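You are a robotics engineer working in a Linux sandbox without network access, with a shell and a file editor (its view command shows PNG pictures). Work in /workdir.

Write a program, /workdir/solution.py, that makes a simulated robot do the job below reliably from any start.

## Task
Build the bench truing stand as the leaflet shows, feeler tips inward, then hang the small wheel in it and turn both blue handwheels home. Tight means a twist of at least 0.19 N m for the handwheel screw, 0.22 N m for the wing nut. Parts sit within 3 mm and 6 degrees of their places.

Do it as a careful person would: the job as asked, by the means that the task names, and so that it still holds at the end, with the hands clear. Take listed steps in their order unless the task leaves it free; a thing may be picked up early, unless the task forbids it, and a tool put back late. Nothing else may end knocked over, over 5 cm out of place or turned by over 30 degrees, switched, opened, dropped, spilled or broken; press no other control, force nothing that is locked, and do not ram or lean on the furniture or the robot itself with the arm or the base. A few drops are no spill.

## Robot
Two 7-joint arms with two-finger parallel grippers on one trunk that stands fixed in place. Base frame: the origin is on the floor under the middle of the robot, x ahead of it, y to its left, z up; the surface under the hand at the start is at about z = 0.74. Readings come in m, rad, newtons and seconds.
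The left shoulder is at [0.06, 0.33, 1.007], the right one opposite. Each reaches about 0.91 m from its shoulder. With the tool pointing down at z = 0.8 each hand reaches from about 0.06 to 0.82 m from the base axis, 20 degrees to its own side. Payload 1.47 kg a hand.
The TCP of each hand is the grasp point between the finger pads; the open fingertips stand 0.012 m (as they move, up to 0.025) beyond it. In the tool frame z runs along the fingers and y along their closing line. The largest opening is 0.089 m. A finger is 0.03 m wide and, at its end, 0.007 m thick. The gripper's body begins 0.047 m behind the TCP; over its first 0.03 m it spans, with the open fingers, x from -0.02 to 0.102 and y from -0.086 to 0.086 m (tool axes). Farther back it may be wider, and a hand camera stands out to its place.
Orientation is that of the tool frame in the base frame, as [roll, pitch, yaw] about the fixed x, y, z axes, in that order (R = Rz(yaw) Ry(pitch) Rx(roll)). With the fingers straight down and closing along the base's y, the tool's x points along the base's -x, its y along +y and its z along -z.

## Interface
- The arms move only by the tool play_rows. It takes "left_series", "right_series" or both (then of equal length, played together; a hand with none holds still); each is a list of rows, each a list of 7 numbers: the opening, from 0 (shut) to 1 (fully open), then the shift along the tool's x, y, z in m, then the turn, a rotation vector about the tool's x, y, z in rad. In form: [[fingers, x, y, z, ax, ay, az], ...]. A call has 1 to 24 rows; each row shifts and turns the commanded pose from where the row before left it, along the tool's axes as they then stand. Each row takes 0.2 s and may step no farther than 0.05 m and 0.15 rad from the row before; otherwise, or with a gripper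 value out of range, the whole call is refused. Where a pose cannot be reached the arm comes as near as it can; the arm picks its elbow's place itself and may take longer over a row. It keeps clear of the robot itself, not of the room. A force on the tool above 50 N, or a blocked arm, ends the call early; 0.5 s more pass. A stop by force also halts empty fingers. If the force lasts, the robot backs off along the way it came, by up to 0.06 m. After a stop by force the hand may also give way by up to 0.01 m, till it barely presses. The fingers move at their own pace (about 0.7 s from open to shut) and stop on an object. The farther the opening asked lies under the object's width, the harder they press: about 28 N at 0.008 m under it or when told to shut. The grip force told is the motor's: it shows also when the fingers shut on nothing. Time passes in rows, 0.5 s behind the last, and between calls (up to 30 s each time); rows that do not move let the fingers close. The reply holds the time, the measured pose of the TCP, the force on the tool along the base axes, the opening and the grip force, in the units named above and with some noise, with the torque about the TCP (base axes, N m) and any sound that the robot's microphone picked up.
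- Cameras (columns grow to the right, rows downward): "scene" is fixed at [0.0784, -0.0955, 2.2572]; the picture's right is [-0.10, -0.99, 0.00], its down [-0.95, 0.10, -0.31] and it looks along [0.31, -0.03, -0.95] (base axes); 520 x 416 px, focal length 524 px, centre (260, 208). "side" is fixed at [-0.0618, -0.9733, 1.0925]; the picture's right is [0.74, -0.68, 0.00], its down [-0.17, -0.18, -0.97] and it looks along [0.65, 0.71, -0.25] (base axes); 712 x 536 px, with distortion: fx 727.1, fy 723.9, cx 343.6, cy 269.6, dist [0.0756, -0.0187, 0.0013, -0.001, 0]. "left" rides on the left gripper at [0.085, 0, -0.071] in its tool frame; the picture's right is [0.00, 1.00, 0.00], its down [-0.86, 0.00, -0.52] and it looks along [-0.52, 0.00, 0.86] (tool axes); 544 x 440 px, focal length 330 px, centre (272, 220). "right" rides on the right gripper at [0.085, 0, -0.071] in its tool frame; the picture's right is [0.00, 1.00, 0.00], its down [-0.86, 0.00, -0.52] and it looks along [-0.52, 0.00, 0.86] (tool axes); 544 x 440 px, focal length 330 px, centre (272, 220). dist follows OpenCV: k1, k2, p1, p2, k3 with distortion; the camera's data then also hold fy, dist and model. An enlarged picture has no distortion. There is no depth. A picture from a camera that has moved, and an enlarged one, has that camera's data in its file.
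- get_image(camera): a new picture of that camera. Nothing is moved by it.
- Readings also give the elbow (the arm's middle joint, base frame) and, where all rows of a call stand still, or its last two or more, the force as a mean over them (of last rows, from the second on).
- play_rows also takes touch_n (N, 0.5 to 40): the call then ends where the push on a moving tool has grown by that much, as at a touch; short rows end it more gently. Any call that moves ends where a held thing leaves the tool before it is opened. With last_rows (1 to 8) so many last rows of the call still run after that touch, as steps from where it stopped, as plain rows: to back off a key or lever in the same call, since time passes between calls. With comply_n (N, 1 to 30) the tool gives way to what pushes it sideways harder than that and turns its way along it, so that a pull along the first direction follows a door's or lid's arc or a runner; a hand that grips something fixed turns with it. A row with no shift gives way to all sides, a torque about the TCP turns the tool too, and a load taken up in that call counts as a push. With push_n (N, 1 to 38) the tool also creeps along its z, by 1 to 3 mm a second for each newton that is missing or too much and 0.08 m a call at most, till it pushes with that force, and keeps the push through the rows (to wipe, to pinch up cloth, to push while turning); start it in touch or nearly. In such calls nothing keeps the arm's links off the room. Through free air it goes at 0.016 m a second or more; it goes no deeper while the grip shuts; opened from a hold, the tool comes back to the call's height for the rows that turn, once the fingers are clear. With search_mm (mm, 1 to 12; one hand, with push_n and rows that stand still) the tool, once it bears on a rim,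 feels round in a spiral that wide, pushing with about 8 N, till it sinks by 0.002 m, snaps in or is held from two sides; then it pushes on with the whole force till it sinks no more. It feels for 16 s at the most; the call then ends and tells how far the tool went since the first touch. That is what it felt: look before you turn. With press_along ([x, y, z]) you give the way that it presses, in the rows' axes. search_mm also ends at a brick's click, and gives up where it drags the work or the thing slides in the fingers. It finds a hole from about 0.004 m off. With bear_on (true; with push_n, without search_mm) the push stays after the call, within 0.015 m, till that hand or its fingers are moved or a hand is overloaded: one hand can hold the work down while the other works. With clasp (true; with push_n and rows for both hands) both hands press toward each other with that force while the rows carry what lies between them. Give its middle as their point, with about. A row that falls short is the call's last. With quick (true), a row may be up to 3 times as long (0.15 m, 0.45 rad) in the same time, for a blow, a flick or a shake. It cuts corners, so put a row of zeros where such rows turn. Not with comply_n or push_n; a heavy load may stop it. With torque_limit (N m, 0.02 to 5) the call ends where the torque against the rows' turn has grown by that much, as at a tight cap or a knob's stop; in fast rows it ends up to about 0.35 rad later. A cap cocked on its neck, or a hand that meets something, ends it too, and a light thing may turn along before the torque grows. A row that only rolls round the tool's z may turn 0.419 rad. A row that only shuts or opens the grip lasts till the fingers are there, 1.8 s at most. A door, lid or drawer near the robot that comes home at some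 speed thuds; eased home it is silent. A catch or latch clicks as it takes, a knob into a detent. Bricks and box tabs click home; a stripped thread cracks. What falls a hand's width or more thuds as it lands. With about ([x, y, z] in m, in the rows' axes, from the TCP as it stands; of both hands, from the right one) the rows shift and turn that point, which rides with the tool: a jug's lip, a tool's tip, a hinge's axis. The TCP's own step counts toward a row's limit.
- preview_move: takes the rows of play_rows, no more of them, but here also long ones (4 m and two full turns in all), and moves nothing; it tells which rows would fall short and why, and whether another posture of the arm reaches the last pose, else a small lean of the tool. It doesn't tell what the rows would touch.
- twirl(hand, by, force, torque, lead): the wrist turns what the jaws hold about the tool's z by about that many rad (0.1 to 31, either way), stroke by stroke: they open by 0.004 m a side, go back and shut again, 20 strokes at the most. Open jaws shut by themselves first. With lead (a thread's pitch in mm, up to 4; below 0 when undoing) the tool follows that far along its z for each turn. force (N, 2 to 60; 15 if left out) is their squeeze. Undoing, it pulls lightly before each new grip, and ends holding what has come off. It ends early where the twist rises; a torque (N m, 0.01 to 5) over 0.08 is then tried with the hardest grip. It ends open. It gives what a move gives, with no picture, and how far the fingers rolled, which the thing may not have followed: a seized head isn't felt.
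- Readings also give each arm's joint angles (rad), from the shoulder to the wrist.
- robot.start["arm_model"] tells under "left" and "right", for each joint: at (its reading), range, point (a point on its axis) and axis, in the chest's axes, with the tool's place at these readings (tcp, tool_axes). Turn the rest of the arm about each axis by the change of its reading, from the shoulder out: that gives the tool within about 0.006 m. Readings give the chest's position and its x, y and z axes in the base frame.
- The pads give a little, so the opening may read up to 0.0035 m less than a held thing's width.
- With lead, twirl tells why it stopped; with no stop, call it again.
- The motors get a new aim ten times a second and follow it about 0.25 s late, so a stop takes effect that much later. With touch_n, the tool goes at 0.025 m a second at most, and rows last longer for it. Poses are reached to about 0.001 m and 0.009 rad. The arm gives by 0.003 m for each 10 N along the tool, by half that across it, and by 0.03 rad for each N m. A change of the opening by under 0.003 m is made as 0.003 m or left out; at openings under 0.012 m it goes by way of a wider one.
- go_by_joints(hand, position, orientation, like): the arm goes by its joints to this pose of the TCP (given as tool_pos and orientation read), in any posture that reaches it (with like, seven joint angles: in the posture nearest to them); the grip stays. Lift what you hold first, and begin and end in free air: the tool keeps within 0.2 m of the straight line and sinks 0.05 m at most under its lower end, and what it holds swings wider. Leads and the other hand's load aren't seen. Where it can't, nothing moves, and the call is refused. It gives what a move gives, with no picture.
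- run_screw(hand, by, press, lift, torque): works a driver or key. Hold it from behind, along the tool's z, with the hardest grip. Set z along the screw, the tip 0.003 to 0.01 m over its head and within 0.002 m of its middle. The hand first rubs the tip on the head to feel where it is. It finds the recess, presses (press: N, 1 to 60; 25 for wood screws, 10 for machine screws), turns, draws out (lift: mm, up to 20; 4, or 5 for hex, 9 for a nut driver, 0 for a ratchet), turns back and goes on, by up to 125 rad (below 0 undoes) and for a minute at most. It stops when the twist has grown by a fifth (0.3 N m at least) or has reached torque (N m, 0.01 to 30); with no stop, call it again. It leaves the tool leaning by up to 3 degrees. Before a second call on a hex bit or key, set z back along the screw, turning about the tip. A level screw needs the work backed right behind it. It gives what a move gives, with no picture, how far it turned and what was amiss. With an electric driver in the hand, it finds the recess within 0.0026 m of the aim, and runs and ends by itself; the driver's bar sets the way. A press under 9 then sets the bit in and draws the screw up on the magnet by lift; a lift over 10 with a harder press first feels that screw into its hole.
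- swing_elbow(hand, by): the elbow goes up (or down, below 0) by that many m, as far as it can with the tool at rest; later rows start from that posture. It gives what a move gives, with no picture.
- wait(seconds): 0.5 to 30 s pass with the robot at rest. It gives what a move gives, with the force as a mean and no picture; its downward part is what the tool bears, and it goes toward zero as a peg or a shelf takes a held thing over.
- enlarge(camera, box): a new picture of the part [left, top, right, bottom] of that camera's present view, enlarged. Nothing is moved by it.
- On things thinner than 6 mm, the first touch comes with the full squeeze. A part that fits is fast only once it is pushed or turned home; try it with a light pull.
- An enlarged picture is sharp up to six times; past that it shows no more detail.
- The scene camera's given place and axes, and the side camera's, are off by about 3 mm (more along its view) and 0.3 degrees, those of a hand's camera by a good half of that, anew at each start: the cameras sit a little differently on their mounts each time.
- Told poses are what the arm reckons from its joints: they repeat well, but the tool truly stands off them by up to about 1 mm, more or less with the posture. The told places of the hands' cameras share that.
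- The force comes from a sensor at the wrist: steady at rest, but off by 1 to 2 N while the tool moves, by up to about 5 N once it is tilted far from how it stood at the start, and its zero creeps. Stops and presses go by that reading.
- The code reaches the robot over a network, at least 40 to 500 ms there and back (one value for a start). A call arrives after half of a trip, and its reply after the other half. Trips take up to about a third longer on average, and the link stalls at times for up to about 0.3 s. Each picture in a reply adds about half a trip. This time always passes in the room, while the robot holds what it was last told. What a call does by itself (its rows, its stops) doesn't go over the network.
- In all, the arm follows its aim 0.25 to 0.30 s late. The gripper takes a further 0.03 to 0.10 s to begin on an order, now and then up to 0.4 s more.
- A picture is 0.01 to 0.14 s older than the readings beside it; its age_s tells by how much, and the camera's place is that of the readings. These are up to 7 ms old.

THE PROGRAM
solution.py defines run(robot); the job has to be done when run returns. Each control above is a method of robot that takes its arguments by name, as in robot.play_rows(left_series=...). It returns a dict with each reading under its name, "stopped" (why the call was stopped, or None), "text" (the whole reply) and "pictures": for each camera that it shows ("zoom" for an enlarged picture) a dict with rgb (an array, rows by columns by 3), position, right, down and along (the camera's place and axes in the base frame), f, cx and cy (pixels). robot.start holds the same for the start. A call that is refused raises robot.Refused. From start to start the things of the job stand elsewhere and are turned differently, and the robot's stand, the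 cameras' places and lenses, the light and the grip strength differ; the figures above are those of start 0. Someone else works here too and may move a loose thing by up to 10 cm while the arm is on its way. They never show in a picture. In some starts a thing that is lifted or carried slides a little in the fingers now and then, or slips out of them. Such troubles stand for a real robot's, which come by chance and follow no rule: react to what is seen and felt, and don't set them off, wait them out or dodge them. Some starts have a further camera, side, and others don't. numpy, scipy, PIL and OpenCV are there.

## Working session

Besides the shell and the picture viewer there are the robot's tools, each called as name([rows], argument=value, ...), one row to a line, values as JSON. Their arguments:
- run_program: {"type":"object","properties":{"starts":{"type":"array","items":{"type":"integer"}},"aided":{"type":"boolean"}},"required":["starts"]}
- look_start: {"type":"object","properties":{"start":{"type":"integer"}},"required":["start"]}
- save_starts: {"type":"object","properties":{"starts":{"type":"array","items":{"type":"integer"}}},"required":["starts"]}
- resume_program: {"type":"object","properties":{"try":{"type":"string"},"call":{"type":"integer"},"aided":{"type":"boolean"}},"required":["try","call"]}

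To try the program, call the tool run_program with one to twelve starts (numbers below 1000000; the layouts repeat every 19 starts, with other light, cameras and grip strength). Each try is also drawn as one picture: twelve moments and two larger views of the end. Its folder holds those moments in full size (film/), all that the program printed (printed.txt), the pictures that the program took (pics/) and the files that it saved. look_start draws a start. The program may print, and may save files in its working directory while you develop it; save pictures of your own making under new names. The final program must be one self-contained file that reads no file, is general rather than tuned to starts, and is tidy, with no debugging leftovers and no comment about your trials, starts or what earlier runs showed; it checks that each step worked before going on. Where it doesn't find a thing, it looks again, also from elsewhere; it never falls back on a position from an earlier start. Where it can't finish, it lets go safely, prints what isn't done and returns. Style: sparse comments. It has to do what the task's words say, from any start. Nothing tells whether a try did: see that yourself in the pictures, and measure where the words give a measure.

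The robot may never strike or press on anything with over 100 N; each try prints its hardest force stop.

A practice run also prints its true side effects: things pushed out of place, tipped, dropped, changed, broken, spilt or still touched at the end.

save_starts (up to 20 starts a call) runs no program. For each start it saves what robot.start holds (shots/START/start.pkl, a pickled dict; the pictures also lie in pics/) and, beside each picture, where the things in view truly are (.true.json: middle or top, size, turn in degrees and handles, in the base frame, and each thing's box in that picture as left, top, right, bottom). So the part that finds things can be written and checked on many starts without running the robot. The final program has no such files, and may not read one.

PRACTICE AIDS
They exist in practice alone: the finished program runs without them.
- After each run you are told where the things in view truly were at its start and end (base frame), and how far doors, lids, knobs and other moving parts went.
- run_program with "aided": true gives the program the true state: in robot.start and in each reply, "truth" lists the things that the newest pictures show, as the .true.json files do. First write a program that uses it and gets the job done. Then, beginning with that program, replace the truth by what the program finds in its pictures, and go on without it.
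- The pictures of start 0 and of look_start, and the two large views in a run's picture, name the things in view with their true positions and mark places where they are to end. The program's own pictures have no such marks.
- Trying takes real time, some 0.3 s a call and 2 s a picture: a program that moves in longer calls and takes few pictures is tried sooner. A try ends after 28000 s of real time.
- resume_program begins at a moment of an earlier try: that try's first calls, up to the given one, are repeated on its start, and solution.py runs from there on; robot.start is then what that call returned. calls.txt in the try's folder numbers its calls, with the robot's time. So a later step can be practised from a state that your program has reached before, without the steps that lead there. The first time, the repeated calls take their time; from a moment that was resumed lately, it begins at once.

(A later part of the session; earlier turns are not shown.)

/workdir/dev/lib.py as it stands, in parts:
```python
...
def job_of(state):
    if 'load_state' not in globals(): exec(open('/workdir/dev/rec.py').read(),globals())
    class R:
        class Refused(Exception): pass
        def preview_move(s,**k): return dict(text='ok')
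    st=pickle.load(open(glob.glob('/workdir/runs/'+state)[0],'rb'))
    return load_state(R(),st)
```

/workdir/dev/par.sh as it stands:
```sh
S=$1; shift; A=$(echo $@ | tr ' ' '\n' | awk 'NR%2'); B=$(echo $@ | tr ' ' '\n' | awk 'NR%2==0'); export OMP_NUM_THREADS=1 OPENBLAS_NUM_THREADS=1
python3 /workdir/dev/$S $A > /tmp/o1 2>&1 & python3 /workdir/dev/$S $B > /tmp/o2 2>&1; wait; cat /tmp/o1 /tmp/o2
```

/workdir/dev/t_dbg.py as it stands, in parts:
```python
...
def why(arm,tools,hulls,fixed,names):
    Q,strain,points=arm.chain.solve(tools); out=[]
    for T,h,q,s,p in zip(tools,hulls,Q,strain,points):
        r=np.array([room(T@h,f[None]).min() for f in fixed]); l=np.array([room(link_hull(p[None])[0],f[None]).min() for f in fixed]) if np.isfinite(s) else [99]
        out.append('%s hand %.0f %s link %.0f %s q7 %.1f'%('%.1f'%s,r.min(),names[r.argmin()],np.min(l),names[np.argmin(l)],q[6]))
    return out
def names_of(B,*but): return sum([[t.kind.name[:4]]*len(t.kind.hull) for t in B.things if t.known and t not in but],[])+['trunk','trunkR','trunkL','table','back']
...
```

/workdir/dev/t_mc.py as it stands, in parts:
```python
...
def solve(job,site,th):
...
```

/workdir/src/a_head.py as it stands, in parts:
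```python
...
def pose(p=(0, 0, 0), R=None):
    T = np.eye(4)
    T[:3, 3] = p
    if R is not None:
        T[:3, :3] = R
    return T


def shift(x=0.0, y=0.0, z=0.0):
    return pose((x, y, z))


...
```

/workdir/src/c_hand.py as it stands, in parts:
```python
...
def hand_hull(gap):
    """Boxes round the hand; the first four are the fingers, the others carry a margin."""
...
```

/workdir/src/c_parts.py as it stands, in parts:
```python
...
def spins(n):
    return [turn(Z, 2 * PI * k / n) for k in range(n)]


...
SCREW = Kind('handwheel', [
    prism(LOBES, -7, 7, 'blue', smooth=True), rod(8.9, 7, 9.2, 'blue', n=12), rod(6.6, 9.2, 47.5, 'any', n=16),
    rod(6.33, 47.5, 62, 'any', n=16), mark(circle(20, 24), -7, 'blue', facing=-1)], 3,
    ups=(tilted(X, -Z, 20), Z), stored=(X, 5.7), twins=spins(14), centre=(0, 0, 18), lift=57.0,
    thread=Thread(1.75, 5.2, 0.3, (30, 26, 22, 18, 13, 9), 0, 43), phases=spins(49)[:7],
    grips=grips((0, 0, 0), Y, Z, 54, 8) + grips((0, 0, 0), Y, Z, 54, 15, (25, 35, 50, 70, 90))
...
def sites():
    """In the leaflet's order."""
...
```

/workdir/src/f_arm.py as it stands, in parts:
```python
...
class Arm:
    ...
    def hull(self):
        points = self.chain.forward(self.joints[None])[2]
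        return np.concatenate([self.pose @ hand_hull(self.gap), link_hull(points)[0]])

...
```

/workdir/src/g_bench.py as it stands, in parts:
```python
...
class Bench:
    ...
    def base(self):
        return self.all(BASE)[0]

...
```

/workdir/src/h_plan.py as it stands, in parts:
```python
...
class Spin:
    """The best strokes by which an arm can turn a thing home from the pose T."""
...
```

```bash
cd /workdir/dev; cat > t_tmp.py <<'E'
from t_dbg import *
job=job_of('038_start63/state_trouble_594*'); B=job.bench; site=job.sites[12]; arm=job.arms[1]; fixed=B.hull(site.thing)
sp=Spin(arm,SCREW,B.base.pose@site.seat,fixed); print(sp.stroke,sp.least)
for z in (0,-48):
  T=(sp.tool@shift(z=z))@np.array(spins(6)); print(arm.chain.solve(T)[0][0]); print('\n'.join(why(arm,T,[hand_hull(68)]*6,fixed,names_of(B,site.thing))))
E
python3 t_tmp.py; time timeout 500 bash par.sh t_trav.py 038_start63 031_start45 037_start47 037_start48 037_start51 037_start52 037_start53 037_start55
```

```text
3.8397243543875246 8.946776988300249
[-0.38  0.2   0.58  2.64  1.89  1.35 -1.99]
3.0 hand 29 upri link 40 base q7 -2.0
3.0 hand 29 upri link 40 base q7 -0.9
3.0 hand 29 upri link 40 base q7 0.1
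3.0 hand 29 upri link 40 base q7 1.2
3.0 hand 29 upri link 40 base q7 2.2
3.0 hand 29 upri link 40 base q7 -3.0
[-0.56  0.16  0.6   2.69  1.74  1.42 -1.98]
2.7 hand 40 base link 40 base q7 -2.0
2.7 hand 40 base link 40 base q7 -0.9
2.7 hand 27 crad link 40 base q7 0.1
2.7 hand 40 base link 40 base q7 1.2
2.7 hand 40 base link 40 base q7 2.2
2.7 hand 40 base link 40 base q7 -3.0
63 up:R4 up:L3 ga:R0 wa:R2 wa:R6 wa:R1 wi:R29L0 wi:R50R3L0 wi:R3L0 fe:L4 fe:R4 wh:L3 ha:L10s9 ha:L10s1 | n 63 hops 123 t 215 cpu 10 max 0.4 [[-2.0, 16.0], [-1.0, 11.0]]
47 up:L3 up:R4 ga:R0 wa:L4 wa:R2 wa:R0 wi:R3L0 wi:R30L3L0 wi:R29L0 fe:L5 fe:R4 wh:L3 ha:L8s1 ha:L10s2 | n 63 hops 131 t 231 cpu 8 max 0.3 [[-0.0, 11.0], [-0.0, 8.0]]
[0 0s] back off 40 [ 0. -0.  1.] 3.87
51 up:L3 up:R4 ga:R0 wa:R2 wa:R2 wa:R1 wi:R53L29R0 wi:R29L0 wi:R29L0 fe:R4 fe:R4 wh:L3 ha:R10s3 ha:L10s1 | n 63 hops 150 t 265 cpu 9 max 0.3 [[-2.0, 16.0], [-0.0, 14.0]]
53 up:L3 up:R4 ga:R0 wa:R8 wa:R2 wa:R0 wi:R3L0 wi:R66L3L0 wi:L3L0 fe:R4 fe:R4 wh:L3 ha:L8s1 ha:R8s1 | n 59 hops 119 t 208 cpu 9 max 0.3 [[-1.0, 10.0], [-1.0, 16.0]]
45 up:L3 up:R4 ga:R0 wa:R1 wa:R1 wa:R0 wi:R2R3R0 wi:R66R3L0 wi:R29L0 fe:R4 fe:R4 wh:L3 ha:R10s2 ha:R8s1 | n 63 hops 137 t 241 cpu 9 max 0.3 [[-1.0, 17.0], [-1.0, 7.0]]
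48 up:L3 up:R4 ga:R0 wa:R5 wa:R2 wa:R1 wi:R29L0 wi:R28R0 wi:R28L0 fe:R4 fe:R4 wh:L3 ha:L8s1 ha:R10s1 | n 57 hops 122 t 222 cpu 7 max 0.3 [[-0.0, 4.0], [0.0, 3.0]]
52 up:L1 up:R4 ga:R0 wa:R3 wa:R1 wa:R0 wi:R49L3R0 wi:R21R3L0 wi:R3L0 fe:R4 fe:R4 wh:L3 ha:R10s2 ha:L10s2 | n 65 hops 155 t 281 cpu 11 max 0.5 [[-2.0, 17.0], [-2.0, 6.0]]
55 up:L1 up:R4 ga:R0 wa:L6 wa:R2 wa:R0 wi:R20L3L0 wi:R3L0 wi:R3L0 fe:L5 fe:R4 wh:L3 ha:L8s1 ha:L10s2 | n 63 hops 140 t 249 cpu 10 max 0.4 [[-1.0, 11.0], [-0.0, 15.0]]
real	1m16.463s
user	2m22.806s
sys	0m3.721s
```

run_program(starts=[77,79,80,81,82,83,85,86,89,90,91,93])

```text
start 77: the program ran to its end; ended at 1528 s after 706 calls; force stops 0; side effects: none; picture: runs/039_start77/film.png
truly, at the start (base frame, m): stand base middle [0.369, 0.045, 0.762], turned -91.0 degrees; stand upright middle [0.43, -0.244, 0.823], turned 3.0 degrees; stand upright middle [0.482, 0.346, 0.823], turned -3.0 degrees; stud washer middle [0.572, -0.325, 0.759], turned -93.0 degrees; stud washer middle [0.517, -0.322, 0.759], turned -93.0 degrees; stud washer middle [0.462, -0.319, 0.759], turned -93.0 degrees; gauge bar middle [0.286, -0.393, 0.751], turned 171.0 degrees; rim feeler middle [0.396, -0.371, 0.785], turned -3.0 degrees; rim feeler middle [0.399, -0.315, 0.785], turned -3.0 degrees; small spoked wheel middle [0.516, 0.465, 0.858], turned 175.0 degrees; wing nut middle [0.651, -0.202, 0.748], turned 145.0 degrees; wing nut middle [0.64, -0.356, 0.748], turned 138.0 degrees; wing nut middle [0.603, -0.419, 0.748], turned 50.0 degrees; handwheel screw middle [0.305, -0.211, 0.773], turned -161.0 degrees; handwheel screw middle [0.294, 0.349, 0.773], turned -18.0 degrees; leaflet middle [0.597, 0.09, 0.873], turned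 -90.0 degrees
truly, at the end (base frame, m): stand base middle [0.369, 0.045, 0.762], turned -91.0 degrees; stand upright middle [0.427, -0.066, 0.849], turned 88.0 degrees; stand upright middle [0.432, 0.152, 0.849], turned -88.0 degrees; stud washer middle [0.289, 0.047, 0.773], turned 175.0 degrees; stud washer middle [0.425, -0.107, 0.773], turned 104.0 degrees; stud washer middle [0.432, 0.193, 0.773], turned -2.0 degrees; gauge bar middle [0.327, 0.046, 0.777], turned -91.0 degrees; rim feeler middle [0.368, 0.017, 0.807], turned -91.0 degrees; rim feeler middle [0.369, 0.073, 0.807], turned 88.0 degrees; small spoked wheel middle [0.428, 0.043, 0.916], turned -1.0 degrees; wing nut middle [0.432, 0.193, 0.785], turned 116.0 degrees; wing nut middle [0.425, -0.107, 0.785], turned -155.0 degrees; wing nut middle [0.289, 0.047, 0.785], turned -166.0 degrees; handwheel screw middle [0.427, -0.045, 0.916], turned -1.0 degrees; handwheel screw middle [0.431, 0.131, 0.916], turned 179.0 degrees; screw cradle middle [0.297, 0.355, 0.758], turned 64.0 degrees

start 79: the program ran to its end; ended at 1216 s after 682 calls; force stops 0; side effects: none; picture: runs/039_start79/film.png
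truly, at the start (base frame, m): stand base middle [0.426, -0.02, 0.762], turned -93.0 degrees; stand upright middle [0.466, -0.268, 0.823], turned -2.0 degrees; stand upright middle [0.488, 0.278, 0.823], turned -28.0 degrees; stud washer middle [0.633, -0.374, 0.759], turned -92.0 degrees; stud washer middle [0.578, -0.372, 0.759], turned -92.0 degrees; stud washer middle [0.523, -0.37, 0.759], turned -92.0 degrees; gauge bar middle [0.33, -0.43, 0.751], turned -39.0 degrees; rim feeler middle [0.457, -0.423, 0.785], turned -2.0 degrees; rim feeler middle [0.459, -0.367, 0.785], turned -2.0 degrees; small spoked wheel middle [0.522, 0.43, 0.858], turned -164.0 degrees; wing nut middle [0.7, -0.39, 0.748], turned -80.0 degrees; wing nut middle [0.569, -0.45, 0.758], turned 11.0 degrees; wing nut middle [0.439, -0.516, 0.748], turned 77.0 degrees; handwheel screw middle [0.356, -0.282, 0.773], turned -172.0 degrees; handwheel screw middle [0.321, 0.276, 0.773], turned -17.0 degrees; screw cradle middle [0.355, -0.289, 0.758], turned -90.0 degrees
truly, at the end (base frame, m): stand base middle [0.426, -0.02, 0.762], turned -93.0 degrees; stand upright middle [0.481, -0.132, 0.849], turned 85.0 degrees; stand upright middle [0.492, 0.086, 0.849], turned -93.0 degrees; stud washer middle [0.346, -0.016, 0.773], turned -138.0 degrees; stud washer middle [0.478, -0.173, 0.773], turned 131.0 degrees; stud washer middle [0.494, 0.126, 0.773], turned 177.0 degrees; gauge bar middle [0.385, -0.018, 0.777], turned -93.0 degrees; rim feeler middle [0.425, -0.048, 0.807], turned -93.0 degrees; small spoked wheel middle [0.486, -0.023, 0.916], turned -3.0 degrees; wing nut middle [0.494, 0.126, 0.785], turned 124.0 degrees; wing nut middle [0.479, -0.173, 0.785], turned 24.0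 degrees; wing nut middle [0.346, -0.016, 0.785], turned -153.0 degrees; handwheel screw middle [0.482, -0.111, 0.916], turned -2.0 degrees; handwheel screw middle [0.491, 0.065, 0.916], turned 177.0 degrees; wheel chock middle [0.521, 0.43, 0.761], turned -74.0 degrees; screw cradle middle [0.355, -0.289, 0.758], turned -90.0 degrees

start 80: the program ran to its end; ended at 1432 s after 790 calls; force stops 0; side effects: none; picture: runs/039_start80/film.png
truly, at the start (base frame, m): stand base middle [0.421, 0.112, 0.762], turned -90.0 degrees; stand upright middle [0.611, -0.175, 0.823], turned 0.0 degrees; stand upright middle [0.524, 0.386, 0.823], turned 24.0 degrees; stud washer middle [0.615, -0.267, 0.759], turned -90.0 degrees; stud washer middle [0.56, -0.267, 0.759], turned -90.0 degrees; stud washer middle [0.505, -0.267, 0.759], turned -90.0 degrees; gauge bar middle [0.334, -0.401, 0.751], turned 36.0 degrees; rim feeler middle [0.441, -0.323, 0.785], turned 0.0 degrees; rim feeler middle [0.441, -0.267, 0.785], turned 0.0 degrees; small spoked wheel middle [0.464, 0.528, 0.858], turned 175.0 degrees; wing nut middle [0.646, -0.378, 0.748], turned -168.0 degrees; wing nut middle [0.427, -0.224, 0.748], turned 131.0 degrees; wing nut middle [0.67, -0.242, 0.748], turned -71.0 degrees; handwheel screw middle [0.309, -0.152, 0.773], turned -179.0 degrees; handwheel screw middle [0.35, 0.369, 0.773], turned 3.0 degrees; leaflet middle [0.656, 0.11, 0.873], turned -87.0 degrees
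truly, at the end (base frame, m): stand base middle [0.42, 0.112, 0.762], turned -90.0 degrees; stand upright middle [0.481, 0.002, 0.849], turned 95.0 degrees; stand upright middle [0.481, 0.221, 0.849], turned -94.0 degrees; stud washer middle [0.34, 0.112, 0.773], turned 138.0 degrees; stud washer middle [0.48, -0.037, 0.773], turned -16.0 degrees; stud washer middle [0.481, 0.262, 0.773], turned -45.0 degrees; gauge bar middle [0.378, 0.112, 0.777], turned -90.0 degrees; rim feeler middle [0.42, 0.084, 0.807], turned -90.0 degrees; rim feeler middle [0.421, 0.141, 0.807], turned 90.0 degrees; small spoked wheel middle [0.482, 0.112, 0.916], turned -180.0 degrees; wing nut middle [0.34, 0.112, 0.785], turned -169.0 degrees; wing nut middle [0.481, 0.262, 0.785], turned -63.0 degrees; wing nut middle [0.48, -0.038, 0.785], turned -140.0 degrees; handwheel screw middle [0.481, 0.023, 0.916], turned 1.0 degrees; handwheel screw middle [0.481, 0.2, 0.916], turned -180.0 degrees; wheel chock middle [0.464, 0.528, 0.761], turned -96.0 degrees

start 81: the program ran to its end; ended at 1794 s after 827 calls; force stops 0; side effects: none; picture: runs/039_start81/film.png
truly, at the start (base frame, m): stand base middle [0.419, 0.001, 0.762], turned -85.0 degrees; stand upright middle [0.546, -0.3, 0.823], turned 2.0 degrees; stand upright middle [0.658, 0.243, 0.823], turned 1.0 degrees; stud washer middle [0.615, -0.367, 0.759], turned -90.0 degrees; stud washer middle [0.56, -0.367, 0.759], turned -90.0 degrees; stud washer middle [0.505, -0.367, 0.759], turned -90.0 degrees; gauge bar middle [0.337, -0.418, 0.751], turned 73.0 degrees; rim feeler middle [0.441, -0.423, 0.785], turned 0.0 degrees; rim feeler middle [0.441, -0.367, 0.785], turned 0.0 degrees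; small spoked wheel middle [0.537, 0.407, 0.858], turned -157.0 degrees; wing nut middle [0.432, -0.493, 0.748], turned 69.0 degrees; wing nut middle [0.425, -0.27, 0.748], turned 79.0 degrees; wing nut middle [0.687, -0.314, 0.748], turned -165.0 degrees; handwheel screw middle [0.331, -0.269, 0.773], turned 167.0 degrees; handwheel screw middle [0.361, 0.269, 0.773], turned 5.0 degrees; screw cradle middle [0.328, -0.275, 0.758], turned -110.0 degrees
truly, at the end (base frame, m): stand base middle [0.418, 0.001, 0.762], turned -85.0 degrees; stand upright middle [0.487, -0.103, 0.849], turned 101.0 degrees; stand upright middle [0.469, 0.115, 0.849], turned -89.0 degrees; stud washer middle [0.356, -0.013, 0.773], turned -36.0 degrees; stud washer middle [0.491, -0.143, 0.773], turned 109.0 degrees; stud washer middle [0.466, 0.155, 0.773], turned -146.0 degrees; gauge bar middle [0.377, -0.003, 0.777], turned -86.0 degrees; rim feeler middle [0.42, -0.028, 0.807], turned -86.0 degrees; rim feeler middle [0.417, 0.028, 0.807], turned 94.0 degrees; small spoked wheel middle [0.478, 0.005, 0.916], turned 5.0 degrees; wing nut middle [0.491, -0.144, 0.785], turned -145.0 degrees; wing nut middle [0.466, 0.155, 0.785], turned 109.0 degrees; wing nut middle [0.339, -0.006, 0.785], turned -154.0 degrees; handwheel screw middle [0.486, -0.082, 0.916], turned 4.0 degrees; handwheel screw middle [0.471, 0.094, 0.916], turned -175.0 degrees; wheel chock middle [0.537, 0.407, 0.761], turned -68.0 degrees

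start 82: the program ran to its end; ended at 1371 s after 722 calls; force stops 0; side effects: none; picture: runs/039_start82/film.png
truly, at the start (base frame, m): stand base middle [0.486, 0.09, 0.762], turned 80.0 degrees; stand upright middle [0.597, -0.175, 0.823], turned 9.0 degrees; stand upright middle [0.646, 0.34, 0.823], turned 2.0 degrees; stud washer middle [0.666, -0.265, 0.759], turned -87.0 degrees; stud washer middle [0.611, -0.267, 0.759], turned -87.0 degrees; stud washer middle [0.556, -0.27, 0.759], turned -87.0 degrees; gauge bar middle [0.383, -0.338, 0.751], turned -56.0 degrees; rim feeler middle [0.495, -0.329, 0.785], turned 3.0 degrees; rim feeler middle [0.493, -0.273, 0.785], turned 3.0 degrees; small spoked wheel middle [0.682, 0.489, 0.858], turned 177.0 degrees; wing nut middle [0.707, -0.162, 0.748], turned -127.0 degrees; wing nut middle [0.569, -0.396, 0.748], turned -138.0 degrees; wing nut middle [0.486, -0.219, 0.748], turned -134.0 degrees; handwheel screw middle [0.356, -0.183, 0.773], turned -176.0 degrees; handwheel screw middle [0.487, 0.428, 0.773], turned -9.0 degrees; screw cradle middle [0.355, -0.19, 0.758], turned -93.0 degrees
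truly, at the end (base frame, m): stand base middle [0.486, 0.09, 0.762], turned 80.0 degrees; stand upright middle [0.408, -0.007, 0.849], turned 73.0 degrees; stand upright middle [0.447, 0.209, 0.849], turned -100.0 degrees; stud washer middle [0.565, 0.076, 0.773], turned -115.0 degrees; stud washer middle [0.401, -0.047, 0.773], turned -11.0 degrees; gauge bar middle [0.527, 0.082, 0.777], turned 80.0 degrees; rim feeler middle [0.491, 0.117, 0.807], turned 80.0 degrees; rim feeler middle [0.481, 0.062, 0.807], turned -100.0 degrees; small spoked wheel middle [0.428, 0.101, 0.916], turned 169.0 degrees; wing nut middle [0.454, 0.248, 0.785], turned -73.0 degrees; wing nut middle [0.565, 0.076, 0.785], turned -136.0 degrees; wing nut middle [0.4, -0.047, 0.785], turned -156.0 degrees; handwheel screw middle [0.412, 0.014, 0.916], turned -10.0 degrees; handwheel screw middle [0.443, 0.188, 0.916], turned 171.0 degrees; screw cradle middle [0.489, 0.435, 0.758], turned 73.0 degrees

start 83: the program ran to its end; ended at 797 s after 440 calls; force stops 0; side effects: none; picture: runs/039_start83/film.png
truly, at the start (base frame, m): stand base middle [0.442, -0.053, 0.762], turned -90.0 degrees; stand upright middle [0.549, -0.324, 0.823], turned -4.0 degrees; stand upright middle [0.54, 0.243, 0.823], turned 3.0 degrees; stud washer middle [0.612, -0.449, 0.759], turned -100.0 degrees; stud washer middle [0.558, -0.44, 0.759], turned -100.0 degrees; stud washer middle [0.504, -0.43, 0.759], turned -100.0 degrees; gauge bar middle [0.325, -0.517, 0.751], turned -9.0 degrees; rim feeler middle [0.431, -0.474, 0.785], turned -10.0 degrees; rim feeler middle [0.441, -0.418, 0.785], turned -10.0 degrees; small spoked wheel middle [0.563, 0.372, 0.858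], turned -162.0 degrees; wing nut middle [0.685, -0.504, 0.748], turned -20.0 degrees; wing nut middle [0.449, -0.291, 0.748], turned -69.0 degrees; wing nut middle [0.711, -0.45, 0.748], turned 11.0 degrees; handwheel screw middle [0.342, -0.379, 0.773], turned -151.0 degrees; handwheel screw middle [0.352, 0.21, 0.773], turned -1.0 degrees; leaflet middle [0.673, -0.05, 0.873], turned -90.0 degrees
truly, at the end (base frame, m): stand base middle [0.442, -0.053, 0.762], turned -90.0 degrees; stand upright middle [0.502, -0.163, 0.849], turned 88.0 degrees; stand upright middle [0.502, 0.056, 0.849], turned -92.0 degrees; stud washer middle [0.361, -0.053, 0.773], turned -90.0 degrees; stud washer middle [0.502, -0.204, 0.773], turned -75.0 degrees; stud washer middle [0.502, 0.096, 0.773], turned -150.0 degrees; gauge bar middle [0.399, -0.053, 0.777], turned -90.0 degrees; rim feeler middle [0.431, -0.474, 0.785], turned -10.0 degrees; rim feeler middle [0.441, -0.418, 0.785], turned -10.0 degrees; small spoked wheel middle [0.563, 0.372, 0.858], turned -162.0 degrees; wing nut middle [0.641, -0.237, 0.751], turned -74.0 degrees; wing nut middle [0.502, 0.096, 0.785], turned 117.0 degrees; wing nut middle [0.502, -0.204, 0.785], turned 29.0 degrees; handwheel screw middle [0.342, -0.379, 0.773], turned -151.0 degrees; handwheel screw middle [0.352, 0.21, 0.773], turned -1.0 degrees; wing nut board middle [0.523, -0.462, 0.754], turned -100.0 degrees
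CAPPED

start 85: the program ran to its end; ended at 2279 s after 1070 calls; force stops 0; side effects: ts wing1 on the floor; picture: runs/039_start85/film.png
truly, at the start (base frame, m): stand base middle [0.523, 0.107, 0.762], turned -89.0 degrees; stand upright middle [0.544, -0.141, 0.823], turned 7.0 degrees; stand upright middle [0.613, 0.351, 0.823], turned 4.0 degrees; stud washer middle [0.665, -0.267, 0.759], turned -90.0 degrees; stud washer middle [0.61, -0.267, 0.759], turned -90.0 degrees; stud washer middle [0.555, -0.267, 0.759], turned -90.0 degrees; gauge bar middle [0.388, -0.345, 0.751], turned -108.0 degrees; rim feeler middle [0.491, -0.323, 0.785], turned 0.0 degrees; rim feeler middle [0.491, -0.267, 0.785], turned 0.0 degrees; small spoked wheel middle [0.62, 0.472, 0.858], turned 170.0 degrees; wing nut middle [0.505, -0.381, 0.748], turned 8.0 degrees; wing nut middle [0.731, -0.201, 0.748], turned -88.0 degrees; wing nut middle [0.587, -0.213, 0.748], turned -178.0 degrees; handwheel screw middle [0.369, -0.199, 0.773], turned -163.0 degrees; handwheel screw middle [0.395, 0.375, 0.773], turned 3.0 degrees; screw cradle middle [0.37, -0.206, 0.758], turned -81.0 degrees
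truly, at the end (base frame, m): stand base middle [0.523, 0.107, 0.762], turned -89.0 degrees; stand upright middle [0.584, -0.001, 0.849], turned -97.0 degrees; stand upright middle [0.582, 0.218, 0.849], turned -90.0 degrees; stud washer middle [0.443, 0.106, 0.773], turned 180.0 degrees; stud washer middle [0.581, 0.257, 0.773], turned -105.0 degrees; stud washer middle [0.585, -0.042, 0.773], turned -90.0 degrees; gauge bar middle [0.481, 0.107, 0.777], turned -89.0 degrees; rim feeler middle [0.491, -0.323, 0.785], turned 0.0 degrees; rim feeler middle [0.491, -0.267, 0.785], turned 0.0 degrees; small spoked wheel middle [0.62, 0.472, 0.858], turned 170.0 degrees; wing nut middle [0.505, -0.381, 0.748], turned 8.0 degrees; wing nut middle [0.565, 0.873, 0.007], turned 41.0 degrees; wing nut middle [0.582, 0.258, 0.785], turned 118.0 degrees; handwheel screw middle [0.369, -0.199, 0.773], turned -163.0 degrees; handwheel screw middle [0.395, 0.375, 0.773], turned 3.0 degrees; wing nut board middle [0.58, -0.295, 0.754], turned -90.0 degrees
CAPPED

start 86: the program ran to its end; ended at 1566 s after 896 calls; force stops 0; side effects: none; picture: runs/039_start86/film.png
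truly, at the start (base frame, m): stand base middle [0.567, -0.022, 0.762], turned -87.0 degrees; stand upright middle [0.687, -0.286, 0.823], turned 7.0 degrees; stand upright middle [0.58, 0.277, 0.823], turned 5.0 degrees; stud washer middle [0.715, -0.367, 0.759], turned -90.0 degrees; stud washer middle [0.66, -0.367, 0.759], turned -90.0 degrees; stud washer middle [0.605, -0.367, 0.759], turned -90.0 degrees; gauge bar middle [0.433, -0.442, 0.751], turned 112.0 degrees; rim feeler middle [0.541, -0.423, 0.785], turned 0.0 degrees; rim feeler middle [0.541, -0.367, 0.785], turned 0.0 degrees; small spoked wheel middle [0.61, 0.416, 0.858], turned -168.0 degrees; wing nut middle [0.815, -0.289, 0.748], turned -74.0 degrees; wing nut middle [0.534, -0.321, 0.748], turned -152.0 degrees; wing nut middle [0.783, -0.365, 0.748], turned -164.0 degrees; handwheel screw middle [0.426, -0.31, 0.773], turned -171.0 degrees; handwheel screw middle [0.427, 0.243, 0.773], turned 18.0 degrees; screw cradle middle [0.426, -0.316, 0.758], turned -88.0 degrees
truly, at the end (base frame, m): stand base middle [0.567, -0.022, 0.762], turned -87.0 degrees; stand upright middle [0.632, -0.128, 0.849], turned 97.0 degrees; stand upright middle [0.622, 0.091, 0.849], turned -88.0 degrees; stud washer middle [0.487, -0.026, 0.773], turned -119.0 degrees; stud washer middle [0.634, -0.168, 0.773], turned 45.0 degrees; stud washer middle [0.62, 0.131, 0.773], turned -3.0 degrees; gauge bar middle [0.525, -0.024, 0.777], turned -87.0 degrees; rim feeler middle [0.568, -0.05, 0.807], turned -87.0 degrees; rim feeler middle [0.566, 0.006, 0.807], turned 93.0 degrees; small spoked wheel middle [0.627, -0.019, 0.916], turned 3.0 degrees; wing nut middle [0.487, -0.026, 0.785], turned -166.0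 degrees; wing nut middle [0.62, 0.131, 0.785], turned 123.0 degrees; wing nut middle [0.634, -0.169, 0.785], turned -143.0 degrees; handwheel screw middle [0.631, -0.107, 0.916], turned 3.0 degrees; handwheel screw middle [0.623, 0.07, 0.916], turned -177.0 degrees; screw cradle middle [0.426, -0.316, 0.758], turned -88.0 degrees
truly, parts that move: light switch rocker turns from -7 (shut) to 7 (open) degrees: 7 at the start, 7 to 7 on the way, 7 at the end

start 89: the program ran to its end; ended at 2138 s after 1074 calls; force stops 0; side effects: ts wing2 on the floor; picture: runs/039_start89/film.png
truly, at the start (base frame, m): stand base middle [0.418, -0.009, 0.762], turned -79.0 degrees; stand upright middle [0.483, -0.256, 0.823], turned 0.0 degrees; stand upright middle [0.569, 0.237, 0.823], turned 1.0 degrees; stud washer middle [0.656, -0.359, 0.759], turned -82.0 degrees; stud washer middle [0.601, -0.368, 0.759], turned -82.0 degrees; stud washer middle [0.547, -0.376, 0.759], turned -82.0 degrees; gauge bar middle [0.346, -0.424, 0.751], turned 10.0 degrees; rim feeler middle [0.492, -0.44, 0.785], turned 8.0 degrees; rim feeler middle [0.484, -0.385, 0.785], turned 8.0 degrees; small spoked wheel middle [0.615, 0.358, 0.858], turned -169.0 degrees; wing nut middle [0.57, -0.511, 0.748], turned 98.0 degrees; wing nut middle [0.649, -0.278, 0.748], turned 77.0 degrees; wing nut middle [0.455, -0.508, 0.748], turned -5.0 degrees; handwheel screw middle [0.326, -0.286, 0.773], turned 178.0 degrees; handwheel screw middle [0.342, 0.263, 0.773], turned 32.0 degrees; leaflet middle [0.677, -0.023, 0.873], turned -90.0 degrees
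truly, at the end (base frame, m): stand base middle [0.418, -0.009, 0.762], turned -79.0 degrees; stand upright middle [0.497, -0.105, 0.849], turned -86.0 degrees; stand upright middle [0.457, 0.11, 0.849], turned -79.0 degrees; stud washer middle [0.339, -0.024, 0.773], turned -63.0 degrees; stud washer middle [0.505, -0.145, 0.773], turned 71.0 degrees; stud washer middle [0.449, 0.15, 0.773], turned -171.0 degrees; gauge bar middle [0.377, -0.016, 0.777], turned -79.0 degrees; rim feeler middle [0.492, -0.44, 0.785], turned 9.0 degrees; rim feeler middle [0.484, -0.385, 0.785], turned 9.0 degrees; small spoked wheel middle [0.615, 0.358, 0.858], turned -169.0 degrees; wing nut middle [0.57, -0.511, 0.748], turned 98.0 degrees; wing nut middle [0.449, 0.15, 0.785], turned 125.0 degrees; wing nut middle [-0.819, -1.675, 0.011], turned 60.0 degrees; handwheel screw middle [0.326, -0.286, 0.773], turned 178.0 degrees; handwheel screw middle [0.342, 0.263, 0.773], turned 32.0 degrees; wheel chock middle [0.615, 0.358, 0.761], turned -80.0 degrees
CAPPED

start 90: the program ran to its end; ended at 157 s after 84 calls; force stops 0; side effects: ts gauge is still touched; picture: runs/039_start90/film.png
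truly, at the start (base frame, m): stand base middle [0.381, 0.015, 0.762], turned -89.0 degrees; stand upright middle [0.515, -0.26, 0.823], turned 4.0 degrees; stand upright middle [0.499, 0.273, 0.823], turned -15.0 degrees; stud washer middle [0.565, -0.367, 0.759], turned -90.0 degrees; stud washer middle [0.51, -0.367, 0.759], turned -90.0 degrees; stud washer middle [0.455, -0.367, 0.759], turned -90.0 degrees; gauge bar middle [0.301, -0.462, 0.751], turned 3.0 degrees; rim feeler middle [0.391, -0.423, 0.785], turned 0.0 degrees; rim feeler middle [0.391, -0.367, 0.785], turned 0.0 degrees; small spoked wheel middle [0.49, 0.395, 0.858], turned 173.0 degrees; wing nut middle [0.463, -0.308, 0.748], turned 8.0 degrees; wing nut middle [0.609, -0.263, 0.748], turned 87.0 degrees; wing nut middle [0.436, -0.502, 0.748], turned 143.0 degrees; handwheel screw middle [0.275, -0.307, 0.773], turned 167.0 degrees; handwheel screw middle [0.321, 0.298, 0.773], turned 23.0 degrees; leaflet middle [0.617, 0.008, 0.873], turned -90.0 degrees
truly, at the end (base frame, m): stand base middle [0.381, 0.015, 0.762], turned -89.0 degrees; stand upright middle [0.443, -0.094, 0.849], turned -119.0 degrees; stand upright middle [0.44, 0.125, 0.849], turned 175.0 degrees; stud washer middle [0.565, -0.367, 0.759], turned -90.0 degrees; stud washer middle [0.51, -0.367, 0.759], turned -90.0 degrees; stud washer middle [0.455, -0.367, 0.759], turned -90.0 degrees; gauge bar middle [0.341, 0.015, 0.829], turned -89.0 degrees; rim feeler middle [0.391, -0.423, 0.785], turned 0.0 degrees; rim feeler middle [0.391, -0.367, 0.785], turned 0.0 degrees; small spoked wheel middle [0.49, 0.395, 0.858], turned 173.0 degrees; wing nut middle [0.463, -0.308, 0.748], turned 8.0 degrees; wing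 nut middle [0.609, -0.263, 0.748], turned 87.0 degrees; wing nut middle [0.436, -0.502, 0.748], turned 143.0 degrees; handwheel screw middle [0.275, -0.307, 0.773], turned 167.0 degrees; handwheel screw middle [0.321, 0.298, 0.773], turned 23.0 degrees; leaflet middle [0.617, 0.008, 0.873], turned -90.0 degrees
CAPPED

start 91: the program ran to its end; ended at 1529 s after 765 calls; force stops 0; side effects: none; picture: runs/039_start91/film.png
truly, at the start (base frame, m): stand base middle [0.554, 0.053, 0.762], turned -91.0 degrees; stand upright middle [0.749, -0.216, 0.823], turned -7.0 degrees; stand upright middle [0.607, 0.327, 0.823], turned 7.0 degrees; stud washer middle [0.715, -0.339, 0.759], turned -90.0 degrees; stud washer middle [0.66, -0.339, 0.759], turned -90.0 degrees; stud washer middle [0.605, -0.34, 0.759], turned -90.0 degrees; gauge bar middle [0.437, -0.431, 0.751], turned -101.0 degrees; rim feeler middle [0.541, -0.396, 0.785], turned 0.0 degrees; rim feeler middle [0.541, -0.34, 0.785], turned 0.0 degrees; small spoked wheel middle [0.603, 0.473, 0.858], turned 161.0 degrees; wing nut middle [0.53, -0.195, 0.748], turned -168.0 degrees; wing nut middle [0.792, -0.316, 0.748], turned -4.0 degrees; wing nut middle [0.384, -0.286, 0.748], turned 74.0 degrees; handwheel screw middle [0.448, -0.259, 0.773], turned -170.0 degrees; handwheel screw middle [0.408, 0.302, 0.773], turned 10.0 degrees; screw cradle middle [0.408, 0.309, 0.758], turned 92.0 degrees
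truly, at the end (base frame, m): stand base middle [0.554, 0.053, 0.762], turned -91.0 degrees; stand upright middle [0.611, -0.057, 0.849], turned 92.0 degrees; stand upright middle [0.616, 0.161, 0.849], turned -95.0 degrees; stud washer middle [0.474, 0.055, 0.773], turned 163.0 degrees; stud washer middle [0.61, -0.098, 0.773], turned 35.0 degrees; stud washer middle [0.617, 0.202, 0.773], turned -19.0 degrees; gauge bar middle [0.511, 0.054, 0.777], turned -92.0 degrees; rim feeler middle [0.552, 0.025, 0.807], turned -91.0 degrees; rim feeler middle [0.554, 0.081, 0.807], turned 88.0 degrees; small spoked wheel middle [0.614, 0.052, 0.916], turned 178.0 degrees; wing nut middle [0.617, 0.202, 0.785], turned -94.0 degrees; wing nut middle [0.61, -0.098, 0.785], turned -142.0 degrees; wing nut middle [0.474, 0.055, 0.785], turned -132.0 degrees; handwheel screw middle [0.611, -0.036, 0.916], turned -1.0 degrees; handwheel screw middle [0.616, 0.14, 0.916], turned 179.0 degrees; screw cradle middle [0.408, 0.309, 0.758], turned 92.0 degrees

start 93: the program ran to its end; ended at 1317 s after 709 calls; force stops 0; side effects: none; picture: runs/039_start93/film.png
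truly, at the start (base frame, m): stand base middle [0.462, 0.1, 0.762], turned -89.0 degrees; stand upright middle [0.618, -0.183, 0.823], turned -7.0 degrees; stand upright middle [0.577, 0.353, 0.823], turned -4.0 degrees; stud washer middle [0.621, -0.276, 0.759], turned -89.0 degrees; stud washer middle [0.566, -0.277, 0.759], turned -89.0 degrees; stud washer middle [0.511, -0.278, 0.759], turned -89.0 degrees; gauge bar middle [0.35, -0.37, 0.751], turned -88.0 degrees; rim feeler middle [0.449, -0.335, 0.785], turned 1.0 degrees; rim feeler middle [0.448, -0.279, 0.785], turned 1.0 degrees; small spoked wheel middle [0.556, 0.506, 0.858], turned -148.0 degrees; wing nut middle [0.615, -0.42, 0.748], turned -15.0 degrees; wing nut middle [0.685, -0.311, 0.748], turned -121.0 degrees; wing nut middle [0.444, -0.42, 0.748], turned -174.0 degrees; handwheel screw middle [0.352, -0.21, 0.773], turned -155.0 degrees; handwheel screw middle [0.352, 0.369, 0.773], turned -8.0 degrees; screw cradle middle [0.353, -0.217, 0.758], turned -73.0 degrees
truly, at the end (base frame, m): stand base middle [0.462, 0.1, 0.762], turned -89.0 degrees; stand upright middle [0.523, -0.009, 0.849], turned 90.0 degrees; stand upright middle [0.521, 0.209, 0.849], turned -89.0 degrees; stud washer middle [0.381, 0.099, 0.773], turned 0.0 degrees; stud washer middle [0.524, -0.049, 0.773], turned -1.0 degrees; stud washer middle [0.52, 0.25, 0.773], turned -45.0 degrees; gauge bar middle [0.42, 0.1, 0.777], turned -89.0 degrees; rim feeler middle [0.463, 0.072, 0.807], turned -89.0 degrees; rim feeler middle [0.462, 0.129, 0.807], turned 90.0 degrees; small spoked wheel middle [0.522, 0.101, 0.916], turned -179.0 degrees; wing nut middle [0.382, 0.099, 0.785], turned -52.0 degrees;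 wing nut middle [0.52, 0.25, 0.785], turned 118.0 degrees; wing nut middle [0.523, -0.05, 0.785], turned 23.0 degrees; handwheel screw middle [0.523, 0.012, 0.916], turned 1.0 degrees; handwheel screw middle [0.521, 0.188, 0.916], turned -179.0 degrees; screw cradle middle [0.354, 0.376, 0.758], turned 74.0 degrees
```

```bash
cd /workdir; for s in 77 79 80 81 82 83 85 86 89 90 91 93; do echo "== $s"; grep -h "TROUBLE\|stuck\|tow \|drag \|blocked\|limit\|thud" runs/039_start$s/log.txt | grep -v "torque" | cut -c1-130 | head -12; done; ./lg 039:90 58 90 200
```

```text
== 77
== 79
== 80
[171 284s]   reply go_by_joints stopped (right hand): the held thing left the tool {'heard': 'thud'} 
[171 284s] TROUBLE the washer has left the fingers
[490 855s]   reply go_by_joints stopped (right hand): the held thing left the tool {'heard': 'thud'} 
[490 855s] TROUBLE the wing nut has left the fingers
== 81
[499 1102s]   reply go_by_joints stopped (right hand): the held thing left the tool {'heard': 'thud'} 
[499 1102s] TROUBLE the wing nut has left the fingers
== 82
== 83
[401 710s] TROUBLE the wing nut has left the fingers
[417 738s]   reply go_by_joints stopped (right hand): the held thing left the tool {'heard': 'thud'} 
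[417 738s] TROUBLE the wing nut has left the fingers
[428 756s] TROUBLE no hand can bring the wing nut to its place
[430 762s] TROUBLE no hand can bring the wing nut to its place
[434 776s] TROUBLE no hand can bring the wing nut to its place
[440 797s] TROUBLE no hand can bring the wing nut to its place
== 85
[60 109s] TROUBLE the upright has left the fingers
[96 173s] TROUBLE the gauge bar has left the fingers
[117 207s] TROUBLE the gauge bar has left the fingers
[386 686s]   reply go_by_joints stopped (left hand): the held thing left the tool {'heard': 'thud, thud'} 
[386 686s] TROUBLE the wing nut has left the fingers
[387 688s]   reply go_by_joints  {'heard': 'thud, thud'} 
[522 1008s] TROUBLE the wing nut is nowhere to be seen
[664 1343s] TROUBLE the wing nut is nowhere to be seen
[796 1643s] TROUBLE the wing nut is nowhere to be seen
[938 1981s] TROUBLE the wing nut is nowhere to be seen
[1070 2279s] TROUBLE the wing nut is nowhere to be seen
== 86
[342 566s] drag [-21.65 -12.5    0.  ] [ 0.52 -0.04 -1.57]
[355 583s] drag [-21.65 -12.5    0.  ] [0.52 0.17 1.4 ]
[369 600s] drag [-47.63 -27.5    0.  ] [-1.61  0.36  5.23]
[384 626s] drag [ 21.65 -12.5    0.  ] [-0.3   0.62 -1.59]
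[399 652s] tow [ -0. -55.   0.]
[400 653s] TROUBLE the right arm did not arrive (stopped in row 3 (right hand): the held thing left the tool; the commanded pose i
[568 973s] drag [-21.65 -12.5    0.  ] [ 0.5  -0.03 -1.89]
== 89
[43 82s]   reply play_rows  {'heard': 'thud'} 
[44 82s] TROUBLE the upright is not at its place
[292 473s] TROUBLE the wing nut has left the fingers
[414 692s]   reply go_by_joints stopped (left hand): the held thing left the tool {'heard': 'thud'} 
[414 692s] TROUBLE the wing nut has left the fingers
[415 693s]   reply play_rows  {'heard': 'thud, thud, thud'} 
[547 988s] TROUBLE the wing nut is nowhere to be seen
[678 1278s] TROUBLE the wing nut is nowhere to be seen
[811 1558s] TROUBLE the wing nut is nowhere to be seen
[941 1847s] TROUBLE the wing nut is nowhere to be seen
[1074 2138s] TROUBLE the wing nut is nowhere to be seen
== 90
[84 156s] TROUBLE the gauge bar cannot be lined up with its place
[84 156s] TROUBLE there is no place to set the gauge bar down
[84 156s] TROUBLE there is no place to set the gauge bar down
[84 156s] TROUBLE there is no place to set the gauge bar down
[84 156s] TROUBLE there is no place to set the gauge bar down
[84 156s] TROUBLE there is no place to set the gauge bar down
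== 91
[344 666s] TROUBLE the wing nut has left the fingers
== 93

60 in 17.75 (-0.1 0.3 17.8) (0.2 0 -4.8); 
61 row 2 (right hand): sank; felt 0.25 (-0.4 -0.2 0.2) (-0.5 -0.7 -2.5); 
64 stand 0.78 (0.3 0.1 0.8) -0.03; mounted 0.30 0.55 0.00 (0.2 -0 -0.1) 0.27; === site 2; plan gauge bar right 0 True; 
69 relocate gauge bar 0.76 (0.5 -0.8 0.1) 0.33; 
78 gripped gauge bar 28.00 (-0.6 0.5 -0.6) (0.8 0 0.6); 
84 held 0.76 0.76 (-0.1 -0.2 -2.1) (0.3 -1.4 -0); stand 0.58 (-0.3 -0.1 -0.1) 0.17; aim (-0.7 -0.2 -2.9); TROUBLE the gauge bar cannot be lined up with its place; === site trouble; TROUBLE there is no place to set the gauge bar down; 
```

```bash
cd /workdir; ./lg 039:85 285 380 160; echo; ./lg 039:89 255 345 160
```

```text
287 held 1.46 1.38 (-0.9 -0.1 -0) (0 -0.1 -0.1); stand 0.56 (-0.7 -1 -0.8) -0.08; aim (-1.1 -0.3 0.3); 
289 held 1.55 1.45 (-0.1 0.1 -0) (0 -0.1 0.1); stand 0.52 (0.2 -0.2 -0.6) 0.08; aim (0.1 -0.3 0.1); 
296 started (0.6 -1.1 -4.4) (-2 0.3 4.5) 0.01; 
340 === site 7; plan wing nut right 30 False; 
346 relocate wing nut 0.56 (0.2 -0.7 0) 0.08; 
355 gripped wing nut 21.50 (0.8 -0.4 -1.7) (-0.3 -0.4 0.3); 
360 held 0.99 0.92 (-0.8 -0.2 0) (0 0.2 -0.4); 
364 set down True (-0.5 -0.5 -0.4 -0.4) (0.2 0.5 1) (-0.5 -0.3 0.9); 
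367 relocate wing nut 0.30 (0.8 -0.2 0) 0.96; searched 0.68 (-1.8 1.3 0); plan wing nut left 3 False; 
374 relocate wing nut 0.66 (-1.7 -1 0) 0.13; 


255 gripped wing nut 34.80 (-0 0.4 -1.3) (0.1 -0.2 1); 
261 held 0.79 0.70 (-0.2 0.1 -0) (-0.1 -0.2 -0.6); 
265 set down True (0.4 0.5 0.5 0.5) (0.3 -0.1 0.2) (0 0.1 1.2); 
268 relocate wing nut 0.54 (0.9 1.9 0.1) 15.01; plan wing nut left 3 False; 
275 relocate wing nut 0.59 (-1.8 1.7 -0) 0.29; 
285 gripped wing nut 39.20 (0.1 -0.2 -1) (0 -0.3 -0.1); 
289 held 1.02 0.93 (-1.4 0.4 -0.1) (-0.3 0.2 0.8); 
292 row 7 (left hand): the held thing left the tool; TROUBLE the wing nut has left the fingers; === site trouble; back off 20 (0 0 1) 2.55; 
301 seek wing nut (379 135 770) [(((381 111 770)), ((0 -0 1)))]; plan wing nut right 0 True; 
305 relocate wing nut 0.53 (0.3 0.7 0) 0.54; 
311 gripped wing nut 4.00 (-0.1 -0.8 0.3) (-0.2 -0.3 0.6); 
315 held 1.36 1.30 (0.7 -0.3 0) (-0 -0 -0.3); stand 0.58 (0.6 -1.9 -0.6) 0.02; aim (1.3 -2 -0.2); 
317 held 1.41 1.34 (-0.3 -0 0) (-0 0 -0.1); stand 0.58 (-0 -0.1 -0.5) 0.10; aim (-0.2 0.1 0.1); 
325 started (-1.8 1.9 -2.5) (-4.1 -0.3 4.4) 0.05; 
```

```bash
cd /workdir && wc -l src/* && ls dev | head -80 && cat build.py
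```

```text
   130 src/a_head.py
   151 src/b_shape.py
    32 src/c_hand.py
   219 src/c_parts.py
   167 src/d_vision.py
   203 src/d_wfit.py
    77 src/e_chain.py
   315 src/f_arm.py
   233 src/g_bench.py
   168 src/h_plan.py
   690 src/i_job.py
  2385 total
both.sh
calib.py
conf.json
ed.py
lib.py
models0.py
par.sh
rec.py
rect.py
src_bak_028
src_bak_037
src_bak_038
stock
stock2
t_35.py
t_adj.py
t_calls.py
t_chain.py
t_cmd.py
t_crop.py
t_dbg.py
t_dbg2.py
t_dbg3.py
t_false.py
t_fe.py
t_held.py
t_held2.py
t_held3.py
t_hit.py
t_hops.py
t_leaf.py
t_map.py
t_maps.py
t_mc.py
t_mnt.py
t_nut.py
t_picks.py
t_plan.py
t_plan2.py
t_r1.py
t_r2.py
t_seek.py
t_seek2.py
t_stand.py
t_stock.py
t_stock2.py
t_str.py
t_tilt.py
t_tip.py
t_tmp.py
t_trav.py
t_way.py
t_way2.py
x1.py
x10.py
x2.py
x3.py
x4.py
x5.py
x6.py
x7.py
x8.py
x9.py
import sys,glob
parts=[open(f).read().strip('\n') for f in sorted(glob.glob('/workdir/src/[a-z]_*.py'))]
for extra in sys.argv[1:]: parts.append(open(extra).read().strip('\n').replace("json.load(open('/workdir/dev/conf.json'))",repr(__import__('json').load(open('/workdir/dev/conf.json')))))
open('/workdir/solution.py','w').write('\n\n\n'.join(parts)+'\n')
```

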